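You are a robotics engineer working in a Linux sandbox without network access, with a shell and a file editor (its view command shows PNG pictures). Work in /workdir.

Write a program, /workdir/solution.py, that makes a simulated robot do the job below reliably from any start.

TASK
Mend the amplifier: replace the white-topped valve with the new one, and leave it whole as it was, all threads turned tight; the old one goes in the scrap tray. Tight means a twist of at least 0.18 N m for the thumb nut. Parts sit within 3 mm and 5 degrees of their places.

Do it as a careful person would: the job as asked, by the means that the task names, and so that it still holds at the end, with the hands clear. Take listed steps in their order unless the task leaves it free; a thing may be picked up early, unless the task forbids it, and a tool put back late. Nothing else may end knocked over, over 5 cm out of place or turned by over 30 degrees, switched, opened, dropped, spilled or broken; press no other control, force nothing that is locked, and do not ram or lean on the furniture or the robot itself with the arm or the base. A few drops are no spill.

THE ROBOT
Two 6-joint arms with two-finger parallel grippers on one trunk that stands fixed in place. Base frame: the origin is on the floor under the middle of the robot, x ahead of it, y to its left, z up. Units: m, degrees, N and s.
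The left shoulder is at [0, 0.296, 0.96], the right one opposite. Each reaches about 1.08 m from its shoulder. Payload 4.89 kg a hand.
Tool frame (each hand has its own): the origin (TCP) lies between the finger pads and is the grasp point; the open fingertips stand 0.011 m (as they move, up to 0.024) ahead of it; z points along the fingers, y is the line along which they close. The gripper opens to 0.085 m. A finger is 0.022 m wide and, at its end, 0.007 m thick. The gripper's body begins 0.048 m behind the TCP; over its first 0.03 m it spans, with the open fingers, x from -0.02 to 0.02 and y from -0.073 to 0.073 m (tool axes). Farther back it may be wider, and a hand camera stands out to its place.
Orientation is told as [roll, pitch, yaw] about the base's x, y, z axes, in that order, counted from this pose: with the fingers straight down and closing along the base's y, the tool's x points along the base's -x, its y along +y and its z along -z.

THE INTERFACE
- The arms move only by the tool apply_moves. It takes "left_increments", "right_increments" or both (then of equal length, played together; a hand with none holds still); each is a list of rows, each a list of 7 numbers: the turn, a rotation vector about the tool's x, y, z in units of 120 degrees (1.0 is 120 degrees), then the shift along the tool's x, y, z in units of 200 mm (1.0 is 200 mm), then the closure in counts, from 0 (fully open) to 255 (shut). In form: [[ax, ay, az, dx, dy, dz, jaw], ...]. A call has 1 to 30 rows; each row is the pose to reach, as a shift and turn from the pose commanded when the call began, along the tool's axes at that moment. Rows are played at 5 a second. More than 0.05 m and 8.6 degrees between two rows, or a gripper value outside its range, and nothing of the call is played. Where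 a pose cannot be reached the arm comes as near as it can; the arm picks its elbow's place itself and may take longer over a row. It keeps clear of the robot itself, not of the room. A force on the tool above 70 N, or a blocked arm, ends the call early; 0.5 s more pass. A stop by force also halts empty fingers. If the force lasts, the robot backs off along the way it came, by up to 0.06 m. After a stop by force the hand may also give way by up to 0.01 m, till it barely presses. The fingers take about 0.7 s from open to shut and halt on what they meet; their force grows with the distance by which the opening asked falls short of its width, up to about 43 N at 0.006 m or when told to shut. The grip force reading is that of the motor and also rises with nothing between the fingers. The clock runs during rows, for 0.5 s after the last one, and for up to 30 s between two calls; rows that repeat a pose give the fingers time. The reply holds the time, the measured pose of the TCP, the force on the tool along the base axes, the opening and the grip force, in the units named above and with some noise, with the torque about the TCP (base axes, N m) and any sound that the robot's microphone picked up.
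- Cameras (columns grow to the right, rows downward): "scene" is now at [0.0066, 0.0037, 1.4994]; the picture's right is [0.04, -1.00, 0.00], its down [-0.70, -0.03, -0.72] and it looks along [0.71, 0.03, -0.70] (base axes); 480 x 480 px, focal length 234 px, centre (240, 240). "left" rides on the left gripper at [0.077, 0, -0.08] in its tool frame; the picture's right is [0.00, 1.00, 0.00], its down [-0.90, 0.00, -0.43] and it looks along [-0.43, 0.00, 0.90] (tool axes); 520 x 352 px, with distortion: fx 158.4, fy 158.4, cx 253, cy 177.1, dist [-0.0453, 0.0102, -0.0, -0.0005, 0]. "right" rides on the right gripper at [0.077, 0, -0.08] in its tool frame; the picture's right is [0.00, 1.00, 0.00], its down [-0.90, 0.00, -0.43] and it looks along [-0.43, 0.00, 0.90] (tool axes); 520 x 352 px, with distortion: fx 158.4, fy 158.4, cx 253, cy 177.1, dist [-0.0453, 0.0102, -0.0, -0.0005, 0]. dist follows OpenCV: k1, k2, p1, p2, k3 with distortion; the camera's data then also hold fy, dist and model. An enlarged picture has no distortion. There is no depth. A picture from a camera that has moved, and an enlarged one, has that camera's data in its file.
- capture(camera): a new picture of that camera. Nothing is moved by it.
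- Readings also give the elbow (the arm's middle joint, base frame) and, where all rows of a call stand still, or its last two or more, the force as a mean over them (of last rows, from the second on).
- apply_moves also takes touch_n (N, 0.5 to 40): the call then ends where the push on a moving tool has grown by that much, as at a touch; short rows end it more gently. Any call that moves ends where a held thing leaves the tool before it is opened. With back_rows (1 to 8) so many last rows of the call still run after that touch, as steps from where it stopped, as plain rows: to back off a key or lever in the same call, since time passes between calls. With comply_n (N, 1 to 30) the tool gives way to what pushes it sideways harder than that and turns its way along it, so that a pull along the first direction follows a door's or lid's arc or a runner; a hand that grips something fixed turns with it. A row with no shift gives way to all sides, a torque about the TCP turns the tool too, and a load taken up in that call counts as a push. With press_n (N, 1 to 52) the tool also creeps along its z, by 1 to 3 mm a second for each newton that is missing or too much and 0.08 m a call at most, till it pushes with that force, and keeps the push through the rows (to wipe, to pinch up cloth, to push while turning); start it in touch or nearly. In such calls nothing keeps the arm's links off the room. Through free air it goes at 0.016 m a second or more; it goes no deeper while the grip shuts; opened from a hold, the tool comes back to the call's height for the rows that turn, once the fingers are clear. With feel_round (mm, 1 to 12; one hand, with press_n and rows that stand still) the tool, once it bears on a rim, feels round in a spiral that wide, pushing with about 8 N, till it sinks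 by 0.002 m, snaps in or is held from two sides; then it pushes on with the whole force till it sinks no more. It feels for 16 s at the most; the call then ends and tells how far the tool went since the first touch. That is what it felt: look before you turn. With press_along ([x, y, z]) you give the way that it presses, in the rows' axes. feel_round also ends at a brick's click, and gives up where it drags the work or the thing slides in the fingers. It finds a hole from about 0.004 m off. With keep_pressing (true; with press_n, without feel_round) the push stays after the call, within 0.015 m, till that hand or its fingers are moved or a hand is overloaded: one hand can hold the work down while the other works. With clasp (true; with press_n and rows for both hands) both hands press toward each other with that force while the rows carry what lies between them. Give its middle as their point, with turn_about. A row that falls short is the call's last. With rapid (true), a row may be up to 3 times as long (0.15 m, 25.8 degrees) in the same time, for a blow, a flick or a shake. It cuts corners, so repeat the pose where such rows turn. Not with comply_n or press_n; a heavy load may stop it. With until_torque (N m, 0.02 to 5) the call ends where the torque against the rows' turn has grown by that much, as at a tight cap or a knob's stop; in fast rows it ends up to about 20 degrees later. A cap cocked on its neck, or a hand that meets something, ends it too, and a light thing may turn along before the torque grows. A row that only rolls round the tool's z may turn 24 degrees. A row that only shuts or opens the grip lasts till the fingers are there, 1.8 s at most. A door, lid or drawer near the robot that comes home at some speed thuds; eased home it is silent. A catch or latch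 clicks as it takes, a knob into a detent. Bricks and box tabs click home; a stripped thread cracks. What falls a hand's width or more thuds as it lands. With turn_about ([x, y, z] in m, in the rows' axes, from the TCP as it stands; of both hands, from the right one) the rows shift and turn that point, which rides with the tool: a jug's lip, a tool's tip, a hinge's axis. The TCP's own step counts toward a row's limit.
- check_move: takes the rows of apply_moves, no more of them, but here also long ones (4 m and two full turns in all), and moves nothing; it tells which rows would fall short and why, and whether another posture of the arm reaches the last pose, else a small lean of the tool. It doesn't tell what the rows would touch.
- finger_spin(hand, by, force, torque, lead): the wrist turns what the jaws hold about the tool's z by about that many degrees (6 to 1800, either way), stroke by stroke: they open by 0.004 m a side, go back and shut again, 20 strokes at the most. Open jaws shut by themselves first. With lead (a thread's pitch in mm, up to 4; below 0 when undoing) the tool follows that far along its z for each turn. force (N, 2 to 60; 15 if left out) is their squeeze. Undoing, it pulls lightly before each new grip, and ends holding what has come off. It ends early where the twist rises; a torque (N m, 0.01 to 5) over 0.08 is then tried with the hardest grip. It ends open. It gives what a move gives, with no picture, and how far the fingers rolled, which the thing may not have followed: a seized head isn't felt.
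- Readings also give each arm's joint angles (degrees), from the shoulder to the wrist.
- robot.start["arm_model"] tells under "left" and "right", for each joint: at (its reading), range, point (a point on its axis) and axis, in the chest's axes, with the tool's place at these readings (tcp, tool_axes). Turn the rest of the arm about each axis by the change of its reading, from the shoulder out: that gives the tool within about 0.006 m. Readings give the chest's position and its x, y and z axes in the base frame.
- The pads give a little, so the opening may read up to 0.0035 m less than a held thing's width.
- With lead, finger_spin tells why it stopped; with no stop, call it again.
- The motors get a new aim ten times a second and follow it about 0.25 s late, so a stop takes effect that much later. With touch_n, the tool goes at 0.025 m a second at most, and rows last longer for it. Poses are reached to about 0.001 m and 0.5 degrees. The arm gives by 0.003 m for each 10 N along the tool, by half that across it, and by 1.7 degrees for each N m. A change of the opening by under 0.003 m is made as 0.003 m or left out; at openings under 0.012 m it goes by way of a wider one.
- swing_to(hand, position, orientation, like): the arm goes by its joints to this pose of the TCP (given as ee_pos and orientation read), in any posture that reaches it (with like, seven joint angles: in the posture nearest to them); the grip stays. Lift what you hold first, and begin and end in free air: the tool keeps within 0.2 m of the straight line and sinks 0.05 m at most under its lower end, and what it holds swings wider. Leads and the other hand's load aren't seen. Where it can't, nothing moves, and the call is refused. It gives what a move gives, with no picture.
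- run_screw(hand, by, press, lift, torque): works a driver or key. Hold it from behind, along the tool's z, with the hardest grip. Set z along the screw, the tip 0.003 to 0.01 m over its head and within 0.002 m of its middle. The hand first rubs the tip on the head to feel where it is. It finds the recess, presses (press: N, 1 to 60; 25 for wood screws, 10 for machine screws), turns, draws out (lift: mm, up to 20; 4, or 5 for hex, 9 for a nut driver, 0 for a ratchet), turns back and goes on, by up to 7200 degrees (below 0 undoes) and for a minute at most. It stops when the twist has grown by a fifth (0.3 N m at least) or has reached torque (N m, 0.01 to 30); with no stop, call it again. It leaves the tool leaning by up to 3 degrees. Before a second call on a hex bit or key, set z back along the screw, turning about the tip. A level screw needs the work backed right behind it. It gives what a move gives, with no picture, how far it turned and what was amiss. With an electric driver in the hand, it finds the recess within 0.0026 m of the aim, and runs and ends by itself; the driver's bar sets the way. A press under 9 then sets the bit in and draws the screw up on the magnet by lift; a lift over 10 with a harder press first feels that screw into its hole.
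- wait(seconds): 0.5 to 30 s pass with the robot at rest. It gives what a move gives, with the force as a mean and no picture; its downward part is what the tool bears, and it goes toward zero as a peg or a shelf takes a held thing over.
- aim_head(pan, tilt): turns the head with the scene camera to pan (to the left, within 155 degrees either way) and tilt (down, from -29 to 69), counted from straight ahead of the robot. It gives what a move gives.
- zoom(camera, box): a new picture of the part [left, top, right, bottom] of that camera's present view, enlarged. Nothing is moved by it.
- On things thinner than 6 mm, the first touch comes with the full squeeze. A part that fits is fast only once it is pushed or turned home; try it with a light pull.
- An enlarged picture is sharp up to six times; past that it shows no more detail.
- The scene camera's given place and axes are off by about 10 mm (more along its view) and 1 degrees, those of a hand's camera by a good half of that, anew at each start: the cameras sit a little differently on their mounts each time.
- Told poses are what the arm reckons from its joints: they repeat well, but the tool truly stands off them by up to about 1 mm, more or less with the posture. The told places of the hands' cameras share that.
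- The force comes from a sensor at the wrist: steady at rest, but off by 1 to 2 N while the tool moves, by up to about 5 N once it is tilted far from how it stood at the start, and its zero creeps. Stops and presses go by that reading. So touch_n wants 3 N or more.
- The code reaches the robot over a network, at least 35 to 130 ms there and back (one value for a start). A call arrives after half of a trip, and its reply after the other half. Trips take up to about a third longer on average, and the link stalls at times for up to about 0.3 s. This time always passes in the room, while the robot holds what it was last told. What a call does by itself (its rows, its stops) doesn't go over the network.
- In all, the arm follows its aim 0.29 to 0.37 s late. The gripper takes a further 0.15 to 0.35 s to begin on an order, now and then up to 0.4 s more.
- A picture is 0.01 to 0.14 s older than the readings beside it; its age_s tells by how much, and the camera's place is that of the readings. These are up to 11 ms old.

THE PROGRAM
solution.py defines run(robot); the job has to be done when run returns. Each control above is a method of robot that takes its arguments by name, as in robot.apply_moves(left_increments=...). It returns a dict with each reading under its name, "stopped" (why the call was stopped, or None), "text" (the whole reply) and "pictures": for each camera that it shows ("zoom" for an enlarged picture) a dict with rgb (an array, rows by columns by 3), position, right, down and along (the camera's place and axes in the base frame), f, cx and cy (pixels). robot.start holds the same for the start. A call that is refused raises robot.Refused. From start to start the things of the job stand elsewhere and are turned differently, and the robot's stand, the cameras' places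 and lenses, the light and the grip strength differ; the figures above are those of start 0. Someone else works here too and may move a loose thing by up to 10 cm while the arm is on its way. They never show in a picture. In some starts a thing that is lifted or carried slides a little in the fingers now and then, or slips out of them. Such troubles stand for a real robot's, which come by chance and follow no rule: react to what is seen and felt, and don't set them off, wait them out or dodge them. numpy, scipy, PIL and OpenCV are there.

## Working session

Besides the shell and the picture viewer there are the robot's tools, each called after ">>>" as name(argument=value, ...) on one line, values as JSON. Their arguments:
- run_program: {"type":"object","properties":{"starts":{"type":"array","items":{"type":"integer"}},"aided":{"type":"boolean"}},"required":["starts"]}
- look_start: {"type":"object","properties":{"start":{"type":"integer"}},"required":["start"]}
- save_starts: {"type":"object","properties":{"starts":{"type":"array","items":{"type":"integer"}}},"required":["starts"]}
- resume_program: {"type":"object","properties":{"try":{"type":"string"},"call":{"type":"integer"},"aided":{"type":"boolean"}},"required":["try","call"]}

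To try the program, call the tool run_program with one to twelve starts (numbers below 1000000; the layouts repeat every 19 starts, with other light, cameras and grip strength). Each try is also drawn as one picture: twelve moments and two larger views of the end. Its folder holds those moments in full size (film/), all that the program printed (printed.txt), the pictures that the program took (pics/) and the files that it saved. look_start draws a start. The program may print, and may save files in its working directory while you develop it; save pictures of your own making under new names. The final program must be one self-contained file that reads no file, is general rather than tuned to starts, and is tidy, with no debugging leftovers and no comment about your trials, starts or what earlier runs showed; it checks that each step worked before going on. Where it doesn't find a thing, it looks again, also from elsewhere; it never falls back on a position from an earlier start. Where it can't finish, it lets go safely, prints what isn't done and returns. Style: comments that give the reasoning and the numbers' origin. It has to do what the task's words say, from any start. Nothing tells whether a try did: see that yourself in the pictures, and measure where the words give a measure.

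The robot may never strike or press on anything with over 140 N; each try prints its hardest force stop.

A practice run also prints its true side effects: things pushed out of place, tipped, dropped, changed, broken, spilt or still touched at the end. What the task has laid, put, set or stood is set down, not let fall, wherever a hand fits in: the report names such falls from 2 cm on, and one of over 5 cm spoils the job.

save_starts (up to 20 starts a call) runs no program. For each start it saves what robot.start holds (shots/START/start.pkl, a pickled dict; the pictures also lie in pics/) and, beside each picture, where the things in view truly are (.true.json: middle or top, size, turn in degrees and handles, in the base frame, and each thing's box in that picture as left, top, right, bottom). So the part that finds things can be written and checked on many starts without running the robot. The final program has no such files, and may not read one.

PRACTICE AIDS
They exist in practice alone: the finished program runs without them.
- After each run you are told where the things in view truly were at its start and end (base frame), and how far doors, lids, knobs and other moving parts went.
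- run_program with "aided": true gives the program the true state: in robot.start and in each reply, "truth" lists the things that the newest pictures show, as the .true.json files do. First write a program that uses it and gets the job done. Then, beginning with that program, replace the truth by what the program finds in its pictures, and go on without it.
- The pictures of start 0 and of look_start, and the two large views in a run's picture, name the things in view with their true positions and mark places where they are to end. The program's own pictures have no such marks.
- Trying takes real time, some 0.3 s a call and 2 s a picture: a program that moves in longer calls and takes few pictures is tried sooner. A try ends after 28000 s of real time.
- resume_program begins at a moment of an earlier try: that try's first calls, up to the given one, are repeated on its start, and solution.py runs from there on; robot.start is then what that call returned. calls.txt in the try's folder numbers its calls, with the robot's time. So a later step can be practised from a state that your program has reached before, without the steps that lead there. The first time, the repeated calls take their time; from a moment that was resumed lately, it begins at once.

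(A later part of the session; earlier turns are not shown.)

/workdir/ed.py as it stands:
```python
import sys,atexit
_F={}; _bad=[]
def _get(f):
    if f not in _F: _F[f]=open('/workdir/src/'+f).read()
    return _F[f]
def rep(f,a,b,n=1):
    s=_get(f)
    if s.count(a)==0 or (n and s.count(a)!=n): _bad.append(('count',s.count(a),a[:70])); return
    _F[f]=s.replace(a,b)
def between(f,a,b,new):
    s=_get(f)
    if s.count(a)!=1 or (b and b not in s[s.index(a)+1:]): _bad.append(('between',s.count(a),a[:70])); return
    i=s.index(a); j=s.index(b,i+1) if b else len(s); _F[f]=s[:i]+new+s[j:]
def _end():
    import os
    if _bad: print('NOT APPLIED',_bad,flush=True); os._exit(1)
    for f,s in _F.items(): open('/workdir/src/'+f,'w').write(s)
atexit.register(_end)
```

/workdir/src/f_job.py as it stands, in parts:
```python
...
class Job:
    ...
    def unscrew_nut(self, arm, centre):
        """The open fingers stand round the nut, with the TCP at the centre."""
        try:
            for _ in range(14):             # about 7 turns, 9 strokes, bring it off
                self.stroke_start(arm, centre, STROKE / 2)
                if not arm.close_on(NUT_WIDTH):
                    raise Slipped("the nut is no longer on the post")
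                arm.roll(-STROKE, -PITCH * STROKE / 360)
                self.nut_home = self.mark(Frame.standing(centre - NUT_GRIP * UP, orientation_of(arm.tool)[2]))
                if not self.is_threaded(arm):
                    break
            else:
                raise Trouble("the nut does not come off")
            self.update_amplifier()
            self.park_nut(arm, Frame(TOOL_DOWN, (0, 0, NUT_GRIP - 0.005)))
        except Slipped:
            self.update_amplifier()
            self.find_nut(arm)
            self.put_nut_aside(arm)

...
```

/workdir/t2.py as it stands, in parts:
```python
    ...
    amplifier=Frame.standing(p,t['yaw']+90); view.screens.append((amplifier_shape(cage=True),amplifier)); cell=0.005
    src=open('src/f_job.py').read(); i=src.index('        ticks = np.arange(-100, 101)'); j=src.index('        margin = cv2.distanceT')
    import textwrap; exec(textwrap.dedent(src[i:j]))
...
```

>>> run_program(starts=[209,210,211,212,214,215,216,226,227,232,246,245])

```text
start 209: the program ran to its end; ended at 604 s after 261 calls; force stops 0; side effects: none; picture: runs/065_start209/film.png
truly, at the start (base frame, m): guitar amplifier middle [0.753, -0.169, 0.926], turned -87.0 degrees; valve cage middle [0.732, -0.17, 0.948], turned -87.0 degrees; brown output valve middle [0.734, -0.213, 0.934], turned -87.0 degrees; new valve middle [0.702, 0.025, 0.904], turned -98.0 degrees; thumb nut middle [0.732, -0.17, 0.998], turned -87.0 degrees; white-topped valve middle [0.73, -0.127, 0.937], turned -87.0 degrees; scrap top [0.781, 0.16, 0.854], turned -71.0 degrees
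truly, at the end (base frame, m): guitar amplifier middle [0.753, -0.169, 0.926], turned -87.0 degrees; valve cage middle [0.732, -0.169, 0.948], turned -87.0 degrees; brown output valve middle [0.734, -0.213, 0.934], turned -87.0 degrees; new valve middle [0.73, -0.127, 0.937], turned -87.0 degrees; thumb nut middle [0.732, -0.17, 0.998], turned -44.0 degrees; white-topped valve middle [0.785, 0.158, 0.87], turned 98.0 degrees; scrap top [0.781, 0.16, 0.854], turned -71.0 degrees
truly, parts that move: a string tuning key turns from -3600 (shut) to 1080 (open) degrees: 0 at the start, 0 to 0 on the way, 0 at the end; d string tuning key turns from -3600 (shut) to 1080 (open) degrees: 0 at the start, 0 to 0 on the way, 0 at the end; tuner power key slides from 0 (shut) to 2 (open) mm: -0 at the start, -0 to -0 on the way, -0 at the end; low e string tuning key turns from -3600 (shut) to 1080 (open) degrees: 0 at the start, 0 to 0 on the way, 0 at the end
330.6 put_nut_back/start_nut/carry_nut ['heard: thud', 'stopped in row 16 (right hand): the held thing left the tool; the commanded']
The amplifier is mended.
time 604.4

start 210: the program ran to its end; ended at 457 s after 230 calls; force stops 0; side effects: none; picture: runs/065_start210/film.png
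truly, at the start (base frame, m): guitar amplifier middle [0.633, -0.173, 0.926], turned -93.0 degrees; valve cage middle [0.612, -0.172, 0.948], turned -93.0 degrees; brown output valve middle [0.61, -0.214, 0.934], turned -93.0 degrees; new valve middle [0.606, 0.125, 0.904], turned -72.0 degrees; thumb nut middle [0.612, -0.172, 0.998], turned -93.0 degrees; white-topped valve middle [0.614, -0.129, 0.937], turned -93.0 degrees; scrap top [0.623, 0.242, 0.854], turned -84.0 degrees
truly, at the end (base frame, m): guitar amplifier middle [0.633, -0.173, 0.926], turned -93.0 degrees; valve cage middle [0.612, -0.171, 0.948], turned -93.0 degrees; brown output valve middle [0.61, -0.215, 0.934], turned -93.0 degrees; new valve middle [0.614, -0.129, 0.937], turned -93.0 degrees; thumb nut middle [0.612, -0.172, 0.998], turned -112.0 degrees; white-topped valve middle [0.623, 0.243, 0.87], turned 96.0 degrees; scrap top [0.623, 0.242, 0.854], turned -84.0 degrees; scrap tray middle [0.623, 0.242, 0.865], turned -84.0 degrees
truly, parts that move: tuner power key slides from 0 (shut) to 2 (open) mm: -0 at the start, -0 to -0 on the way, -0 at the end; low e string tuning key turns from -3600 (shut) to 1080 (open) degrees: 0 at the start, 0 to 0 on the way, 0 at the end; a string tuning key turns from -3600 (shut) to 1080 (open) degrees: 0 at the start, 0 to 0 on the way, 0 at the end; d string tuning key turns from -3600 (shut) to 1080 (open) degrees: 0 at the start, 0 to 0 on the way, 0 at the end
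The amplifier is mended.
time 457.1

start 211: the program ran to its end; ended at 431 s after 221 calls; force stops 0; side effects: none; picture: runs/065_start211/film.png
truly, at the start (base frame, m): guitar amplifier middle [0.637, -0.14, 0.926], turned -78.0 degrees; valve cage middle [0.617, -0.145, 0.948], turned -78.0 degrees; brown output valve middle [0.626, -0.187, 0.934], turned -78.0 degrees; new valve middle [0.78, 0.091, 0.904], turned -94.0 degrees; thumb nut middle [0.617, -0.145, 0.998], turned -78.0 degrees; white-topped valve middle [0.608, -0.103, 0.937], turned -78.0 degrees; scrap top [0.677, 0.293, 0.854], turned -120.0 degrees
truly, at the end (base frame, m): guitar amplifier middle [0.637, -0.14, 0.926], turned -77.0 degrees; valve cage middle [0.617, -0.145, 0.948], turned -78.0 degrees; brown output valve middle [0.626, -0.187, 0.934], turned -77.0 degrees; new valve middle [0.607, -0.103, 0.937], turned -77.0 degrees; thumb nut middle [0.617, -0.145, 0.998], turned -13.0 degrees; white-topped valve middle [0.674, 0.296, 0.87], turned 60.0 degrees; scrap top [0.677, 0.293, 0.854], turned -120.0 degrees
truly, parts that move: tuner power key slides from 0 (shut) to 2 (open) mm: -0 at the start, -0 to -0 on the way, -0 at the end; low e string tuning key turns from -3600 (shut) to 1080 (open) degrees: 0 at the start, 0 to 0 on the way, 0 at the end; a string tuning key turns from -3600 (shut) to 1080 (open) degrees: 0 at the start, 0 to 0 on the way, 0 at the end; d string tuning key turns from -3600 (shut) to 1080 (open) degrees: 0 at the start, 0 to 0 on the way, 0 at the end
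The amplifier is mended.
time 430.7

start 212: the program ran to its end; ended at 450 s after 225 calls; force stops 0; side effects: none; picture: runs/065_start212/film.png
truly, at the start (base frame, m): guitar amplifier middle [0.678, -0.069, 0.926], turned -114.0 degrees; valve cage middle [0.659, -0.061, 0.948], turned -114.0 degrees; brown output valve middle [0.642, -0.1, 0.934], turned -114.0 degrees; new valve middle [0.667, 0.138, 0.904], turned -82.0 degrees; thumb nut middle [0.659, -0.061, 0.998], turned -114.0 degrees; white-topped valve middle [0.676, -0.021, 0.937], turned -114.0 degrees; scrap top [0.746, 0.277, 0.854], turned -78.0 degrees
truly, at the end (base frame, m): guitar amplifier middle [0.678, -0.069, 0.926], turned -114.0 degrees; valve cage middle [0.659, -0.061, 0.948], turned -114.0 degrees; brown output valve middle [0.641, -0.1, 0.934], turned -114.0 degrees; new valve middle [0.676, -0.021, 0.937], turned -114.0 degrees; thumb nut middle [0.659, -0.061, 0.998], turned 61.0 degrees; white-topped valve middle [0.746, 0.277, 0.87], turned 101.0 degrees; scrap top [0.746, 0.277, 0.854], turned -78.0 degrees
truly, parts that move: a string tuning key turns from -3600 (shut) to 1080 (open) degrees: 0 at the start, 0 to 0 on the way, 0 at the end; d string tuning key turns from -3600 (shut) to 1080 (open) degrees: 0 at the start, 0 to 0 on the way, 0 at the end; tuner power key slides from 0 (shut) to 2 (open) mm: -0 at the start, -0 to -0 on the way, -0 at the end; low e string tuning key turns from -3600 (shut) to 1080 (open) degrees: 0 at the start, 0 to 0 on the way, 0 at the end
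The amplifier is mended.
time 450.3

start 214: the program ran to its end; ended at 442 s after 225 calls; force stops 0; side effects: none; picture: runs/065_start214/film.png
truly, at the start (base frame, m): guitar amplifier middle [0.651, -0.058, 0.926], turned -77.0 degrees; valve cage middle [0.63, -0.063, 0.948], turned -77.0 degrees; brown output valve middle [0.64, -0.105, 0.934], turned -77.0 degrees; new valve middle [0.601, 0.135, 0.904], turned -114.0 degrees; thumb nut middle [0.63, -0.063, 0.998], turned -77.0 degrees; white-topped valve middle [0.62, -0.021, 0.937], turned -77.0 degrees; scrap top [0.623, 0.297, 0.854], turned -71.0 degrees; valve holder middle [0.601, 0.135, 0.861], turned -114.0 degrees
truly, at the end (base frame, m): guitar amplifier middle [0.65, -0.058, 0.926], turned -77.0 degrees; valve cage middle [0.63, -0.062, 0.948], turned -77.0 degrees; brown output valve middle [0.64, -0.105, 0.934], turned -77.0 degrees; new valve middle [0.62, -0.021, 0.937], turned -77.0 degrees; thumb nut middle [0.63, -0.063, 0.998], turned -33.0 degrees; white-topped valve middle [0.626, 0.296, 0.87], turned 107.0 degrees; scrap top [0.623, 0.297, 0.854], turned -71.0 degrees; scrap tray middle [0.623, 0.297, 0.865], turned -71.0 degrees
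truly, parts that move: a string tuning key turns from -3600 (shut) to 1080 (open) degrees: 0 at the start, 0 to 0 on the way, 0 at the end; d string tuning key turns from -3600 (shut) to 1080 (open) degrees: 0 at the start, 0 to 0 on the way, 0 at the end; tuner power key slides from 0 (shut) to 2 (open) mm: -0 at the start, -0 to -0 on the way, -0 at the end; low e string tuning key turns from -3600 (shut) to 1080 (open) degrees: 0 at the start, 0 to 0 on the way, 0 at the end
The amplifier is mended.
time 441.9

start 215: the program ran to its end; ended at 450 s after 217 calls; force stops 0; side effects: none; picture: runs/065_start215/film.png
truly, at the start (base frame, m): guitar amplifier middle [0.758, -0.148, 0.926], turned -78.0 degrees; valve cage middle [0.738, -0.153, 0.948], turned -78.0 degrees; brown output valve middle [0.747, -0.195, 0.934], turned -78.0 degrees; new valve middle [0.771, 0.058, 0.904], turned -97.0 degrees; thumb nut middle [0.738, -0.153, 0.998], turned -78.0 degrees; white-topped valve middle [0.729, -0.111, 0.937], turned -78.0 degrees; scrap top [0.761, 0.17, 0.854], turned -101.0 degrees
truly, at the end (base frame, m): guitar amplifier middle [0.758, -0.148, 0.926], turned -78.0 degrees; valve cage middle [0.738, -0.152, 0.948], turned -78.0 degrees; brown output valve middle [0.747, -0.195, 0.934], turned -78.0 degrees; new valve middle [0.728, -0.11, 0.937], turned -78.0 degrees; thumb nut middle [0.738, -0.153, 0.998], turned -73.0 degrees; white-topped valve middle [0.755, 0.175, 0.87], turned 69.0 degrees; scrap top [0.761, 0.17, 0.854], turned -101.0 degrees
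truly, parts that move: a string tuning key turns from -3600 (shut) to 1080 (open) degrees: 0 at the start, 0 to 0 on the way, 0 at the end; d string tuning key turns from -3600 (shut) to 1080 (open) degrees: 0 at the start, 0 to 0 on the way, 0 at the end; tuner power key slides from 0 (shut) to 2 (open) mm: -0 at the start, -0 to -0 on the way, -0 at the end; low e string tuning key turns from -3600 (shut) to 1080 (open) degrees: 0 at the start, 0 to 0 on the way, 0 at the end
The amplifier is mended.
time 450.2

start 216: the program ran to its end; ended at 429 s after 218 calls; force stops 0; side effects: none; picture: runs/065_start216/film.png
truly, at the start (base frame, m): guitar amplifier middle [0.731, -0.193, 0.926], turned -120.0 degrees; valve cage middle [0.713, -0.182, 0.948], turned -120.0 degrees; brown output valve middle [0.692, -0.22, 0.934], turned -120.0 degrees; new valve middle [0.801, 0.091, 0.904], turned -100.0 degrees; thumb nut middle [0.713, -0.182, 0.998], turned -120.0 degrees; white-topped valve middle [0.735, -0.145, 0.937], turned -120.0 degrees; scrap top [0.762, 0.239, 0.854], turned -63.0 degrees
truly, at the end (base frame, m): guitar amplifier middle [0.731, -0.193, 0.926], turned -120.0 degrees; valve cage middle [0.714, -0.182, 0.948], turned -120.0 degrees; brown output valve middle [0.692, -0.22, 0.934], turned -120.0 degrees; new valve middle [0.735, -0.145, 0.937], turned -120.0 degrees; thumb nut middle [0.713, -0.182, 0.998], turned -108.0 degrees; white-topped valve middle [0.764, 0.241, 0.87], turned 117.0 degrees; scrap top [0.762, 0.239, 0.854], turned -63.0 degrees
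truly, parts that move: a string tuning key turns from -3600 (shut) to 1080 (open) degrees: 0 at the start, 0 to 0 on the way, 0 at the end; tuner power key slides from 0 (shut) to 2 (open) mm: -0 at the start, -0 to -0 on the way, -0 at the end; low e string tuning key turns from -3600 (shut) to 1080 (open) degrees: 0 at the start, 0 to 0 on the way, 0 at the end; d string tuning key turns from -3600 (shut) to 1080 (open) degrees: 0 at the start, 0 to 0 on the way, 0 at the end
The amplifier is mended.
time 428.7

start 226: the program ran to its end; ended at 447 s after 223 calls; force stops 0; side effects: none; picture: runs/065_start226/film.png
truly, at the start (base frame, m): guitar amplifier middle [0.704, -0.223, 0.926], turned -98.0 degrees; valve cage middle [0.683, -0.22, 0.948], turned -98.0 degrees; brown output valve middle [0.677, -0.263, 0.934], turned -98.0 degrees; new valve middle [0.773, -0.027, 0.904], turned -111.0 degrees; thumb nut middle [0.683, -0.22, 0.998], turned -98.0 degrees; white-topped valve middle [0.689, -0.178, 0.937], turned -98.0 degrees; scrap top [0.669, 0.232, 0.854], turned -71.0 degrees; scrap tray middle [0.669, 0.232, 0.865], turned -71.0 degrees; valve holder middle [0.773, -0.027, 0.861], turned -111.0 degrees
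truly, at the end (base frame, m): guitar amplifier middle [0.704, -0.223, 0.926], turned -98.0 degrees; valve cage middle [0.682, -0.22, 0.948], turned -98.0 degrees; brown output valve middle [0.677, -0.263, 0.934], turned -98.0 degrees; new valve middle [0.688, -0.177, 0.937], turned -98.0 degrees; thumb nut middle [0.683, -0.22, 0.998], turned -123.0 degrees; white-topped valve middle [0.671, 0.233, 0.87], turned 109.0 degrees; scrap top [0.669, 0.232, 0.854], turned -71.0 degrees
truly, parts that move: a string tuning key turns from -3600 (shut) to 1080 (open) degrees: 0 at the start, 0 to 0 on the way, 0 at the end; tuner power key slides from 0 (shut) to 2 (open) mm: -0 at the start, -0 to -0 on the way, -0 at the end; low e string tuning key turns from -3600 (shut) to 1080 (open) degrees: 0 at the start, 0 to 0 on the way, 0 at the end; d string tuning key turns from -3600 (shut) to 1080 (open) degrees: 0 at the start, 0 to 0 on the way, 0 at the end
The amplifier is mended.
time 446.9

start 227: the program ran to its end; ended at 417 s after 216 calls; force stops 0; side effects: none; picture: runs/065_start227/film.png
truly, at the start (base frame, m): guitar amplifier middle [0.496, -0.204, 0.926], turned -75.0 degrees; valve cage middle [0.475, -0.209, 0.948], turned -75.0 degrees; brown output valve middle [0.486, -0.251, 0.934], turned -75.0 degrees; new valve middle [0.403, 0.058, 0.904], turned -82.0 degrees; thumb nut middle [0.475, -0.209, 0.998], turned -75.0 degrees; white-topped valve middle [0.464, -0.168, 0.937], turned -75.0 degrees; scrap top [0.546, 0.202, 0.854], turned -86.0 degrees; valve holder middle [0.403, 0.058, 0.861], turned -82.0 degrees; scrap tray middle [0.546, 0.202, 0.865], turned -86.0 degrees; offcut dish middle [0.705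, -0.03, 0.871], turned -90.0 degrees; a string tuning key middle [0.769, 0.029, 0.872], turned to 0.0 degrees (shut -3600.0, open 1080.0); d string tuning key middle [0.769, 0.069, 0.872], turned to 0.0 degrees (shut -3600.0, open 1080.0); fret wire box middle [0.74, 0.18, 0.863], turned -93.0 degrees
truly, at the end (base frame, m): guitar amplifier middle [0.496, -0.204, 0.926], turned -75.0 degrees; valve cage middle [0.476, -0.209, 0.948], turned -76.0 degrees; brown output valve middle [0.486, -0.251, 0.934], turned -75.0 degrees; new valve middle [0.464, -0.168, 0.937], turned -75.0 degrees; thumb nut middle [0.475, -0.209, 0.998], turned -68.0 degrees; white-topped valve middle [0.546, 0.203, 0.87], turned 94.0 degrees; scrap top [0.546, 0.202, 0.854], turned -86.0 degrees; scrap tray middle [0.546, 0.202, 0.865], turned -86.0 degrees
truly, parts that move: a string tuning key turns from -3600 (shut) to 1080 (open) degrees: 0 at the start, 0 to 0 on the way, 0 at the end; d string tuning key turns from -3600 (shut) to 1080 (open) degrees: 0 at the start, 0 to 0 on the way, 0 at the end; tuner power key slides from 0 (shut) to 2 (open) mm: -0 at the start, -0 to -0 on the way, -0 at the end; low e string tuning key turns from -3600 (shut) to 1080 (open) degrees: 0 at the start, 0 to 0 on the way, 0 at the end
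The amplifier is mended.
time 417.3

start 232: the program ran to its end; ended at 474 s after 252 calls; force stops 0; side effects: none; picture: runs/065_start232/film.png
truly, at the start (base frame, m): guitar amplifier middle [0.65, 0.373, 0.926], turned -49.0 degrees; valve cage middle [0.634, 0.359, 0.948], turned -49.0 degrees; brown output valve middle [0.662, 0.327, 0.934], turned -49.0 degrees; new valve middle [0.497, 0.485, 0.904], turned -47.0 degrees; thumb nut middle [0.634, 0.359, 0.998], turned -49.0 degrees; white-topped valve middle [0.606, 0.392, 0.937], turned -49.0 degrees; scrap top [0.282, 0.647, 0.854], turned -35.0 degrees
truly, at the end (base frame, m): guitar amplifier middle [0.65, 0.373, 0.926], turned -49.0 degrees; valve cage middle [0.635, 0.359, 0.948], turned -49.0 degrees; brown output valve middle [0.663, 0.327, 0.934], turned -49.0 degrees; new valve middle [0.606, 0.392, 0.937], turned -49.0 degrees; thumb nut middle [0.634, 0.359, 0.998], turned -73.0 degrees; white-topped valve middle [0.282, 0.648, 0.87], turned -36.0 degrees; scrap top [0.282, 0.647, 0.854], turned -35.0 degrees; valve holder middle [0.497, 0.485, 0.861], turned -47.0 degrees
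truly, parts that move: a string tuning key turns from -3600 (shut) to 1080 (open) degrees: 0 at the start, 0 to 0 on the way, 0 at the end; tuner power key slides from 0 (shut) to 2 (open) mm: -0 at the start, -0 to -0 on the way, -0 at the end; d string tuning key turns from -3600 (shut) to 1080 (open) degrees: 0 at the start, 0 to 0 on the way, 0 at the end; low e string tuning key turns from -3600 (shut) to 1080 (open) degrees: 0 at the start, 0 to 0 on the way, 0 at the end
320.9 put_nut_back/start_nut/carry_nut ['stopped in row 5 (left hand): the held thing left the tool; the commanded p']
The amplifier is mended.
time 474.4

start 246: the program ran to its end; ended at 493 s after 251 calls; force stops 0; side effects: none; picture: runs/065_start246/film.png
truly, at the start (base frame, m): guitar amplifier middle [0.496, -0.204, 0.926], turned -75.0 degrees; valve cage middle [0.475, -0.209, 0.948], turned -75.0 degrees; brown output valve middle [0.486, -0.251, 0.934], turned -75.0 degrees; new valve middle [0.403, 0.058, 0.904], turned -82.0 degrees; thumb nut middle [0.475, -0.209, 0.998], turned -75.0 degrees; white-topped valve middle [0.464, -0.168, 0.937], turned -75.0 degrees; scrap top [0.546, 0.202, 0.854], turned -86.0 degrees; guitar pick middle [0.659, -0.325, 0.857], turned -70.0 degrees; tuner power key middle [0.686, -0.265, 0.875], slid to -0.0 (shut 0.0, open 0.002); guitar pick middle [0.689, -0.356, 0.857], turned -30.0 degrees; guitar tuner middle [0.7, -0.23, 0.865], turned -90.0 degrees; valve holder middle [0.403, 0.058, 0.861], turned -82.0 degrees; scrap tray middle [0.546, 0.202, 0.865], turned -86.0 degrees; electric guitar middle [0.826, -0.378, 0.883], turned -90.0 degrees
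truly, at the end (base frame, m): guitar amplifier middle [0.496, -0.204, 0.926], turned -75.0 degrees; valve cage middle [0.476, -0.209, 0.948], turned -76.0 degrees; brown output valve middle [0.486, -0.251, 0.934], turned -75.0 degrees; new valve middle [0.464, -0.168, 0.937], turned -75.0 degrees; thumb nut middle [0.475, -0.209, 0.998], turned -72.0 degrees; white-topped valve middle [0.545, 0.204, 0.87], turned 93.0 degrees; scrap top [0.546, 0.202, 0.854], turned -86.0 degrees; scrap tray middle [0.546, 0.202, 0.865], turned -86.0 degrees
truly, parts that move: tuner power key slides from 0 (shut) to 2 (open) mm: -0 at the start, -0 to -0 on the way, -0 at the end; low e string tuning key turns from -3600 (shut) to 1080 (open) degrees: 0 at the start, 0 to 0 on the way, 0 at the end; a string tuning key turns from -3600 (shut) to 1080 (open) degrees: 0 at the start, 0 to 0 on the way, 0 at the end; d string tuning key turns from -3600 (shut) to 1080 (open) degrees: 0 at the start, 0 to 0 on the way, 0 at the end
168.2 take_off_cage/park_cage/carry_cage ['stopped in row 7 (right hand): the held thing left the tool; the commanded ']
The amplifier is mended.
time 492.9

start 245: the program ran to its end; ended at 434 s after 217 calls; force stops 0; side effects: none; picture: runs/065_start245/film.png
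truly, at the start (base frame, m): guitar amplifier middle [0.704, -0.223, 0.926], turned -98.0 degrees; valve cage middle [0.683, -0.22, 0.948], turned -98.0 degrees; brown output valve middle [0.677, -0.263, 0.934], turned -98.0 degrees; new valve middle [0.773, -0.027, 0.904], turned -111.0 degrees; thumb nut middle [0.683, -0.22, 0.998], turned -98.0 degrees; white-topped valve middle [0.689, -0.178, 0.937], turned -98.0 degrees; scrap top [0.669, 0.232, 0.854], turned -71.0 degrees
truly, at the end (base frame, m): guitar amplifier middle [0.704, -0.223, 0.926], turned -98.0 degrees; valve cage middle [0.683, -0.221, 0.948], turned -98.0 degrees; brown output valve middle [0.677, -0.263, 0.934], turned -98.0 degrees; new valve middle [0.689, -0.178, 0.937], turned -98.0 degrees; thumb nut middle [0.683, -0.22, 0.998], turned -122.0 degrees; white-topped valve middle [0.665, 0.231, 0.87], turned 110.0 degrees; scrap top [0.669, 0.232, 0.854], turned -71.0 degrees
truly, parts that move: a string tuning key turns from -3600 (shut) to 1080 (open) degrees: 0 at the start, 0 to 0 on the way, 0 at the end; tuner power key slides from 0 (shut) to 2 (open) mm: -0 at the start, -0 to -0 on the way, -0 at the end; low e string tuning key turns from -3600 (shut) to 1080 (open) degrees: 0 at the start, 0 to 0 on the way, 0 at the end; d string tuning key turns from -3600 (shut) to 1080 (open) degrees: 0 at the start, 0 to 0 on the way, 0 at the end
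The amplifier is mended.
time 433.7
```

```bash
cd /workdir && cat > p1.py <<'E'
from ed import *
rep('f_job.py','# about 7 turns, 9 strokes, bring it off','# its 6 mm of thread take 7 strokes; twice that is allowed')
E
python3 p1.py && python3 build.py && awk 'length>120' solution.py | wc -l && grep -nE "print\(|pickle|truth|INJECT|\.json|\.pkl|imwrite" solution.py; python3 -m pyflakes solution.py 2>&1 | head -5; cp solution.py final_candidate.py
```

```text
1931 lines
unused [] []
0
1928:            print(f"Stopped, because {trouble}. Not done: {'; '.join(name for name, _ in steps[k:])}.")
1930:    print("The amplifier is mended.")
python3.13: No module named pyflakes
```

>>> run_program(starts=[300,301,302,303,304,305,306,307,308,309,310,311])

```text
start 300: the program ran to its end; ended at 440 s after 220 calls; force stops 0; side effects: none; picture: runs/066_start300/film.png
truly, at the start (base frame, m): guitar amplifier middle [0.711, -0.137, 0.926], turned -103.0 degrees; valve cage middle [0.691, -0.133, 0.948], turned -103.0 degrees; brown output valve middle [0.681, -0.175, 0.934], turned -103.0 degrees; new valve middle [0.74, 0.084, 0.904], turned -89.0 degrees; thumb nut middle [0.691, -0.133, 0.998], turned -103.0 degrees; white-topped valve middle [0.7, -0.091, 0.937], turned -103.0 degrees; scrap top [0.698, 0.21, 0.854], turned -86.0 degrees; scrap tray middle [0.698, 0.21, 0.865], turned -86.0 degrees; valve holder middle [0.74, 0.084, 0.861], turned -89.0 degrees
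truly, at the end (base frame, m): guitar amplifier middle [0.711, -0.137, 0.926], turned -103.0 degrees; valve cage middle [0.691, -0.133, 0.948], turned -102.0 degrees; brown output valve middle [0.681, -0.175, 0.934], turned -103.0 degrees; new valve middle [0.7, -0.091, 0.937], turned -103.0 degrees; thumb nut middle [0.691, -0.133, 0.998], turned -112.0 degrees; white-topped valve middle [0.691, 0.203, 0.87], turned 93.0 degrees; scrap top [0.698, 0.21, 0.854], turned -86.0 degrees
truly, parts that move: tuner power key slides from 0 (shut) to 2 (open) mm: -0 at the start, -0 to -0 on the way, -0 at the end; low e string tuning key turns from -3600 (shut) to 1080 (open) degrees: 0 at the start, 0 to 0 on the way, 0 at the end; a string tuning key turns from -3600 (shut) to 1080 (open) degrees: 0 at the start, 0 to 0 on the way, 0 at the end; d string tuning key turns from -3600 (shut) to 1080 (open) degrees: 0 at the start, 0 to 0 on the way, 0 at the end
The amplifier is mended.

start 301: the program ran to its end; ended at 494 s after 247 calls; force stops 0; side effects: none; picture: runs/066_start301/film.png
truly, at the start (base frame, m): guitar amplifier middle [0.726, -0.029, 0.926], turned -73.0 degrees; valve cage middle [0.706, -0.035, 0.948], turned -73.0 degrees; brown output valve middle [0.718, -0.076, 0.934], turned -73.0 degrees; new valve middle [0.767, 0.179, 0.904], turned -58.0 degrees; thumb nut middle [0.706, -0.035, 0.998], turned -73.0 degrees; white-topped valve middle [0.694, 0.006, 0.937], turned -73.0 degrees; scrap top [0.737, 0.405, 0.854], turned -108.0 degrees
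truly, at the end (base frame, m): guitar amplifier middle [0.726, -0.029, 0.926], turned -73.0 degrees; valve cage middle [0.706, -0.034, 0.948], turned -74.0 degrees; brown output valve middle [0.718, -0.076, 0.934], turned -73.0 degrees; new valve middle [0.694, 0.006, 0.937], turned -73.0 degrees; thumb nut middle [0.706, -0.035, 0.998], turned -105.0 degrees; white-topped valve middle [0.735, 0.402, 0.87], turned 72.0 degrees; scrap top [0.737, 0.405, 0.854], turned -108.0 degrees
truly, parts that move: a string tuning key turns from -3600 (shut) to 1080 (open) degrees: 0 at the start, 0 to 0 on the way, 0 at the end; tuner power key slides from 0 (shut) to 2 (open) mm: -0 at the start, -0 to -0 on the way, -0 at the end; low e string tuning key turns from -3600 (shut) to 1080 (open) degrees: 0 at the start, 0 to 0 on the way, 0 at the end; d string tuning key turns from -3600 (shut) to 1080 (open) degrees: 0 at the start, 0 to 0 on the way, 0 at the end
The amplifier is mended.

start 302: the program ran to its end; ended at 430 s after 218 calls; force stops 0; side effects: none; picture: runs/066_start302/film.png
truly, at the start (base frame, m): guitar amplifier middle [0.704, -0.223, 0.926], turned -98.0 degrees; valve cage middle [0.683, -0.22, 0.948], turned -98.0 degrees; brown output valve middle [0.677, -0.263, 0.934], turned -98.0 degrees; new valve middle [0.773, -0.027, 0.904], turned -111.0 degrees; thumb nut middle [0.683, -0.22, 0.998], turned -98.0 degrees; white-topped valve middle [0.689, -0.178, 0.937], turned -98.0 degrees; scrap top [0.669, 0.232, 0.854], turned -71.0 degrees
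truly, at the end (base frame, m): guitar amplifier middle [0.704, -0.223, 0.926], turned -98.0 degrees; valve cage middle [0.683, -0.22, 0.948], turned -98.0 degrees; brown output valve middle [0.677, -0.263, 0.934], turned -98.0 degrees; new valve middle [0.689, -0.178, 0.937], turned -98.0 degrees; thumb nut middle [0.683, -0.22, 0.998], turned -114.0 degrees; white-topped valve middle [0.668, 0.233, 0.87], turned 109.0 degrees; scrap top [0.669, 0.232, 0.854], turned -71.0 degrees
truly, parts that move: tuner power key slides from 0 (shut) to 2 (open) mm: -0 at the start, -0 to -0 on the way, -0 at the end; low e string tuning key turns from -3600 (shut) to 1080 (open) degrees: 0 at the start, 0 to 0 on the way, 0 at the end; a string tuning key turns from -3600 (shut) to 1080 (open) degrees: 0 at the start, 0 to 0 on the way, 0 at the end; d string tuning key turns from -3600 (shut) to 1080 (open) degrees: 0 at the start, 0 to 0 on the way, 0 at the end
The amplifier is mended.

start 303: the program ran to its end; ended at 426 s after 220 calls; force stops 0; side effects: none; picture: runs/066_start303/film.png
truly, at the start (base frame, m): guitar amplifier middle [0.496, -0.204, 0.926], turned -75.0 degrees; valve cage middle [0.475, -0.209, 0.948], turned -75.0 degrees; brown output valve middle [0.486, -0.251, 0.934], turned -75.0 degrees; new valve middle [0.403, 0.058, 0.904], turned -82.0 degrees; thumb nut middle [0.475, -0.209, 0.998], turned -75.0 degrees; white-topped valve middle [0.464, -0.167, 0.937], turned -75.0 degrees; scrap top [0.546, 0.202, 0.854], turned -86.0 degrees; valve holder middle [0.403, 0.058, 0.861], turned -82.0 degrees; scrap tray middle [0.546, 0.202, 0.865], turned -86.0 degrees
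truly, at the end (base frame, m): guitar amplifier middle [0.496, -0.204, 0.926], turned -75.0 degrees; valve cage middle [0.476, -0.209, 0.948], turned -76.0 degrees; brown output valve middle [0.486, -0.251, 0.934], turned -75.0 degrees; new valve middle [0.464, -0.167, 0.937], turned -75.0 degrees; thumb nut middle [0.475, -0.209, 0.998], turned -97.0 degrees; white-topped valve middle [0.553, 0.204, 0.87], turned 95.0 degrees; scrap top [0.546, 0.202, 0.854], turned -86.0 degrees; scrap tray middle [0.546, 0.202, 0.865], turned -86.0 degrees
truly, parts that move: a string tuning key turns from -3600 (shut) to 1080 (open) degrees: 0 at the start, 0 to 0 on the way, 0 at the end; tuner power key slides from 0 (shut) to 2 (open) mm: -0 at the start, -0 to -0 on the way, -0 at the end; low e string tuning key turns from -3600 (shut) to 1080 (open) degrees: 0 at the start, 0 to 0 on the way, 0 at the end; d string tuning key turns from -3600 (shut) to 1080 (open) degrees: 0 at the start, 0 to 0 on the way, 0 at the end
The amplifier is mended.

start 304: the program ran to its end; ended at 441 s after 224 calls; force stops 0; side effects: none; picture: runs/066_start304/film.png
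truly, at the start (base frame, m): guitar amplifier middle [0.753, -0.169, 0.926], turned -87.0 degrees; valve cage middle [0.732, -0.17, 0.948], turned -87.0 degrees; brown output valve middle [0.734, -0.213, 0.934], turned -87.0 degrees; new valve middle [0.702, 0.025, 0.904], turned -98.0 degrees; thumb nut middle [0.732, -0.17, 0.998], turned -87.0 degrees; white-topped valve middle [0.73, -0.127, 0.937], turned -87.0 degrees; scrap top [0.781, 0.16, 0.854], turned -71.0 degrees; valve holder middle [0.702, 0.025, 0.861], turned -98.0 degrees
truly, at the end (base frame, m): guitar amplifier middle [0.753, -0.169, 0.926], turned -87.0 degrees; valve cage middle [0.732, -0.169, 0.948], turned -88.0 degrees; brown output valve middle [0.734, -0.213, 0.934], turned -87.0 degrees; new valve middle [0.73, -0.126, 0.937], turned -87.0 degrees; thumb nut middle [0.732, -0.17, 0.998], turned 87.0 degrees; white-topped valve middle [0.782, 0.163, 0.87], turned 109.0 degrees; scrap top [0.781, 0.16, 0.854], turned -71.0 degrees
truly, parts that move: a string tuning key turns from -3600 (shut) to 1080 (open) degrees: 0 at the start, 0 to 0 on the way, 0 at the end; d string tuning key turns from -3600 (shut) to 1080 (open) degrees: 0 at the start, 0 to 0 on the way, 0 at the end; tuner power key slides from 0 (shut) to 2 (open) mm: -0 at the start, -0 to -0 on the way, -0 at the end; low e string tuning key turns from -3600 (shut) to 1080 (open) degrees: 0 at the start, 0 to 0 on the way, 0 at the end
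The amplifier is mended.

start 305: the program ran to its end; ended at 440 s after 217 calls; force stops 0; side effects: none; picture: runs/066_start305/film.png
truly, at the start (base frame, m): guitar amplifier middle [0.633, -0.172, 0.926], turned -93.0 degrees; valve cage middle [0.612, -0.171, 0.948], turned -93.0 degrees; brown output valve middle [0.61, -0.214, 0.934], turned -93.0 degrees; new valve middle [0.606, 0.125, 0.904], turned -72.0 degrees; thumb nut middle [0.612, -0.171, 0.998], turned -93.0 degrees; white-topped valve middle [0.614, -0.128, 0.937], turned -93.0 degrees; scrap top [0.623, 0.242, 0.854], turned -84.0 degrees; valve holder middle [0.606, 0.125, 0.861], turned -72.0 degrees; scrap tray middle [0.623, 0.242, 0.865], turned -84.0 degrees
truly, at the end (base frame, m): guitar amplifier middle [0.633, -0.173, 0.926], turned -93.0 degrees; valve cage middle [0.612, -0.172, 0.948], turned -93.0 degrees; brown output valve middle [0.61, -0.214, 0.934], turned -93.0 degrees; new valve middle [0.614, -0.128, 0.937], turned -93.0 degrees; thumb nut middle [0.612, -0.171, 0.998], turned -115.0 degrees; white-topped valve middle [0.626, 0.244, 0.87], turned 96.0 degrees; scrap top [0.623, 0.242, 0.854], turned -84.0 degrees; scrap tray middle [0.623, 0.242, 0.865], turned -84.0 degrees
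truly, parts that move: tuner power key slides from 0 (shut) to 2 (open) mm: -0 at the start, -0 to -0 on the way, -0 at the end; d string tuning key turns from -3600 (shut) to 1080 (open) degrees: 0 at the start, 0 to 0 on the way, 0 at the end; low e string tuning key turns from -3600 (shut) to 1080 (open) degrees: 0 at the start, 0 to 0 on the way, 0 at the end; a string tuning key turns from -3600 (shut) to 1080 (open) degrees: 0 at the start, 0 to 0 on the way, 0 at the end
The amplifier is mended.

start 306: the program ran to its end; ended at 451 s after 240 calls; force stops 0; side effects: none; picture: runs/066_start306/film.png
truly, at the start (base frame, m): guitar amplifier middle [0.637, -0.14, 0.926], turned -78.0 degrees; valve cage middle [0.617, -0.145, 0.948], turned -78.0 degrees; brown output valve middle [0.626, -0.187, 0.934], turned -78.0 degrees; new valve middle [0.78, 0.091, 0.904], turned -94.0 degrees; thumb nut middle [0.617, -0.145, 0.998], turned -78.0 degrees; white-topped valve middle [0.608, -0.103, 0.937], turned -78.0 degrees; scrap top [0.677, 0.293, 0.854], turned -120.0 degrees
truly, at the end (base frame, m): guitar amplifier middle [0.637, -0.14, 0.926], turned -78.0 degrees; valve cage middle [0.617, -0.145, 0.948], turned -78.0 degrees; brown output valve middle [0.626, -0.187, 0.934], turned -78.0 degrees; new valve middle [0.608, -0.103, 0.937], turned -78.0 degrees; thumb nut middle [0.617, -0.145, 0.998], turned -106.0 degrees; white-topped valve middle [0.671, 0.286, 0.87], turned 58.0 degrees; scrap top [0.677, 0.293, 0.854], turned -120.0 degrees
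truly, parts that move: tuner power key slides from 0 (shut) to 2 (open) mm: -0 at the start, -0 to -0 on the way, -0 at the end; low e string tuning key turns from -3600 (shut) to 1080 (open) degrees: 0 at the start, 0 to 0 on the way, 0 at the end; a string tuning key turns from -3600 (shut) to 1080 (open) degrees: 0 at the start, 0 to 0 on the way, 0 at the end; d string tuning key turns from -3600 (shut) to 1080 (open) degrees: 0 at the start, 0 to 0 on the way, 0 at the end
The amplifier is mended.

start 307: the program ran to its end; ended at 435 s after 221 calls; force stops 0; side effects: none; picture: runs/066_start307/film.png
truly, at the start (base frame, m): guitar amplifier middle [0.678, -0.069, 0.926], turned -114.0 degrees; valve cage middle [0.659, -0.061, 0.948], turned -114.0 degrees; brown output valve middle [0.642, -0.1, 0.934], turned -114.0 degrees; new valve middle [0.667, 0.138, 0.904], turned -82.0 degrees; thumb nut middle [0.659, -0.061, 0.998], turned -114.0 degrees; white-topped valve middle [0.676, -0.021, 0.937], turned -114.0 degrees; scrap top [0.746, 0.277, 0.854], turned -78.0 degrees; valve holder middle [0.667, 0.138, 0.861], turned -82.0 degrees; scrap tray middle [0.746, 0.277, 0.865], turned -78.0 degrees
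truly, at the end (base frame, m): guitar amplifier middle [0.678, -0.069, 0.926], turned -114.0 degrees; valve cage middle [0.66, -0.06, 0.948], turned -114.0 degrees; brown output valve middle [0.642, -0.1, 0.934], turned -114.0 degrees; new valve middle [0.676, -0.021, 0.937], turned -114.0 degrees; thumb nut middle [0.659, -0.061, 0.998], turned -123.0 degrees; white-topped valve middle [0.748, 0.276, 0.87], turned 101.0 degrees; scrap top [0.746, 0.277, 0.854], turned -78.0 degrees
truly, parts that move: a string tuning key turns from -3600 (shut) to 1080 (open) degrees: 0 at the start, 0 to 0 on the way, 0 at the end; d string tuning key turns from -3600 (shut) to 1080 (open) degrees: 0 at the start, 0 to 0 on the way, 0 at the end; tuner power key slides from 0 (shut) to 2 (open) mm: -0 at the start, -0 to -0 on the way, -0 at the end; low e string tuning key turns from -3600 (shut) to 1080 (open) degrees: 0 at the start, 0 to 0 on the way, 0 at the end
The amplifier is mended.

start 308: the program ran to its end; ended at 420 s after 214 calls; force stops 0; side effects: none; picture: runs/066_start308/film.png
truly, at the start (base frame, m): guitar amplifier middle [0.65, 0.373, 0.926], turned -49.0 degrees; valve cage middle [0.634, 0.359, 0.948], turned -49.0 degrees; brown output valve middle [0.663, 0.327, 0.934], turned -49.0 degrees; new valve middle [0.497, 0.485, 0.904], turned -47.0 degrees; thumb nut middle [0.634, 0.359, 0.998], turned -49.0 degrees; white-topped valve middle [0.606, 0.392, 0.937], turned -49.0 degrees; scrap top [0.283, 0.646, 0.854], turned -35.0 degrees
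truly, at the end (base frame, m): guitar amplifier middle [0.65, 0.373, 0.926], turned -49.0 degrees; valve cage middle [0.635, 0.359, 0.948], turned -49.0 degrees; brown output valve middle [0.663, 0.327, 0.934], turned -49.0 degrees; new valve middle [0.606, 0.391, 0.937], turned -49.0 degrees; thumb nut middle [0.634, 0.359, 0.998], turned -106.0 degrees; white-topped valve middle [0.28, 0.648, 0.87], turned -36.0 degrees; scrap top [0.282, 0.647, 0.854], turned -35.0 degrees; valve holder middle [0.497, 0.485, 0.861], turned -47.0 degrees
truly, parts that move: a string tuning key turns from -3600 (shut) to 1080 (open) degrees: 0 at the start, 0 to 0 on the way, 0 at the end; tuner power key slides from 0 (shut) to 2 (open) mm: -0 at the start, -0 to -0 on the way, -0 at the end; d string tuning key turns from -3600 (shut) to 1080 (open) degrees: 0 at the start, 0 to 0 on the way, 0 at the end; low e string tuning key turns from -3600 (shut) to 1080 (open) degrees: 0 at the start, 0 to 0 on the way, 0 at the end
The amplifier is mended.

start 309: the program ran to its end; ended at 453 s after 217 calls; force stops 0; side effects: none; picture: runs/066_start309/film.png
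truly, at the start (base frame, m): guitar amplifier middle [0.651, -0.058, 0.926], turned -77.0 degrees; valve cage middle [0.63, -0.063, 0.948], turned -77.0 degrees; brown output valve middle [0.64, -0.105, 0.934], turned -77.0 degrees; new valve middle [0.601, 0.135, 0.904], turned -114.0 degrees; thumb nut middle [0.63, -0.063, 0.998], turned -77.0 degrees; white-topped valve middle [0.62, -0.021, 0.937], turned -77.0 degrees; scrap top [0.623, 0.297, 0.854], turned -71.0 degrees
truly, at the end (base frame, m): guitar amplifier middle [0.651, -0.058, 0.926], turned -77.0 degrees; valve cage middle [0.631, -0.063, 0.948], turned -77.0 degrees; brown output valve middle [0.64, -0.105, 0.934], turned -77.0 degrees; new valve middle [0.62, -0.021, 0.937], turned -77.0 degrees; thumb nut middle [0.63, -0.063, 0.998], turned -57.0 degrees; white-topped valve middle [0.625, 0.296, 0.87], turned 108.0 degrees; scrap top [0.623, 0.297, 0.854], turned -71.0 degrees; scrap tray middle [0.623, 0.297, 0.865], turned -71.0 degrees
truly, parts that move: a string tuning key turns from -3600 (shut) to 1080 (open) degrees: 0 at the start, 0 to 0 on the way, 0 at the end; d string tuning key turns from -3600 (shut) to 1080 (open) degrees: 0 at the start, 0 to 0 on the way, 0 at the end; tuner power key slides from 0 (shut) to 2 (open) mm: -0 at the start, -0 to -0 on the way, -0 at the end; low e string tuning key turns from -3600 (shut) to 1080 (open) degrees: 0 at the start, 0 to 0 on the way, 0 at the end
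The amplifier is mended.

start 310: the program ran to its end; ended at 464 s after 247 calls; force stops 0; side effects: none; picture: runs/066_start310/film.png
truly, at the start (base frame, m): guitar amplifier middle [0.758, -0.148, 0.926], turned -78.0 degrees; valve cage middle [0.738, -0.153, 0.948], turned -78.0 degrees; brown output valve middle [0.747, -0.195, 0.934], turned -78.0 degrees; new valve middle [0.771, 0.058, 0.904], turned -97.0 degrees; thumb nut middle [0.738, -0.153, 0.998], turned -78.0 degrees; white-topped valve middle [0.729, -0.111, 0.937], turned -78.0 degrees; scrap top [0.761, 0.17, 0.854], turned -101.0 degrees
truly, at the end (base frame, m): guitar amplifier middle [0.758, -0.148, 0.926], turned -78.0 degrees; valve cage middle [0.738, -0.152, 0.948], turned -79.0 degrees; brown output valve middle [0.747, -0.195, 0.934], turned -78.0 degrees; new valve middle [0.728, -0.111, 0.937], turned -78.0 degrees; thumb nut middle [0.738, -0.153, 0.998], turned 143.0 degrees; white-topped valve middle [0.766, 0.171, 0.87], turned 68.0 degrees; scrap top [0.761, 0.17, 0.854], turned -101.0 degrees
truly, parts that move: a string tuning key turns from -3600 (shut) to 1080 (open) degrees: 0 at the start, 0 to 0 on the way, 0 at the end; d string tuning key turns from -3600 (shut) to 1080 (open) degrees: 0 at the start, 0 to 0 on the way, 0 at the end; tuner power key slides from 0 (shut) to 2 (open) mm: -0 at the start, -0 to -0 on the way, -0 at the end; low e string tuning key turns from -3600 (shut) to 1080 (open) degrees: 0 at the start, 0 to 0 on the way, 0 at the end
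The amplifier is mended.

start 311: the program ran to its end; ended at 442 s after 222 calls; force stops 0; side effects: none; picture: runs/066_start311/film.png
truly, at the start (base frame, m): guitar amplifier middle [0.731, -0.193, 0.926], turned -120.0 degrees; valve cage middle [0.713, -0.182, 0.948], turned -120.0 degrees; brown output valve middle [0.692, -0.219, 0.934], turned -120.0 degrees; new valve middle [0.801, 0.091, 0.904], turned -100.0 degrees; thumb nut middle [0.713, -0.182, 0.998], turned -120.0 degrees; white-topped valve middle [0.735, -0.145, 0.937], turned -120.0 degrees; scrap top [0.762, 0.239, 0.854], turned -63.0 degrees
truly, at the end (base frame, m): guitar amplifier middle [0.731, -0.192, 0.926], turned -120.0 degrees; valve cage middle [0.714, -0.181, 0.948], turned -120.0 degrees; brown output valve middle [0.692, -0.219, 0.934], turned -120.0 degrees; new valve middle [0.734, -0.145, 0.937], turned -120.0 degrees; thumb nut middle [0.713, -0.182, 0.998], turned -25.0 degrees; white-topped valve middle [0.764, 0.239, 0.87], turned 117.0 degrees; scrap top [0.762, 0.239, 0.854], turned -63.0 degrees
truly, parts that move: a string tuning key turns from -3600 (shut) to 1080 (open) degrees: 0 at the start, 0 to 0 on the way, 0 at the end; tuner power key slides from 0 (shut) to 2 (open) mm: -0 at the start, -0 to -0 on the way, -0 at the end; low e string tuning key turns from -3600 (shut) to 1080 (open) degrees: 0 at the start, 0 to 0 on the way, 0 at the end; d string tuning key turns from -3600 (shut) to 1080 (open) degrees: 0 at the start, 0 to 0 on the way, 0 at the end
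The amplifier is mended.
```

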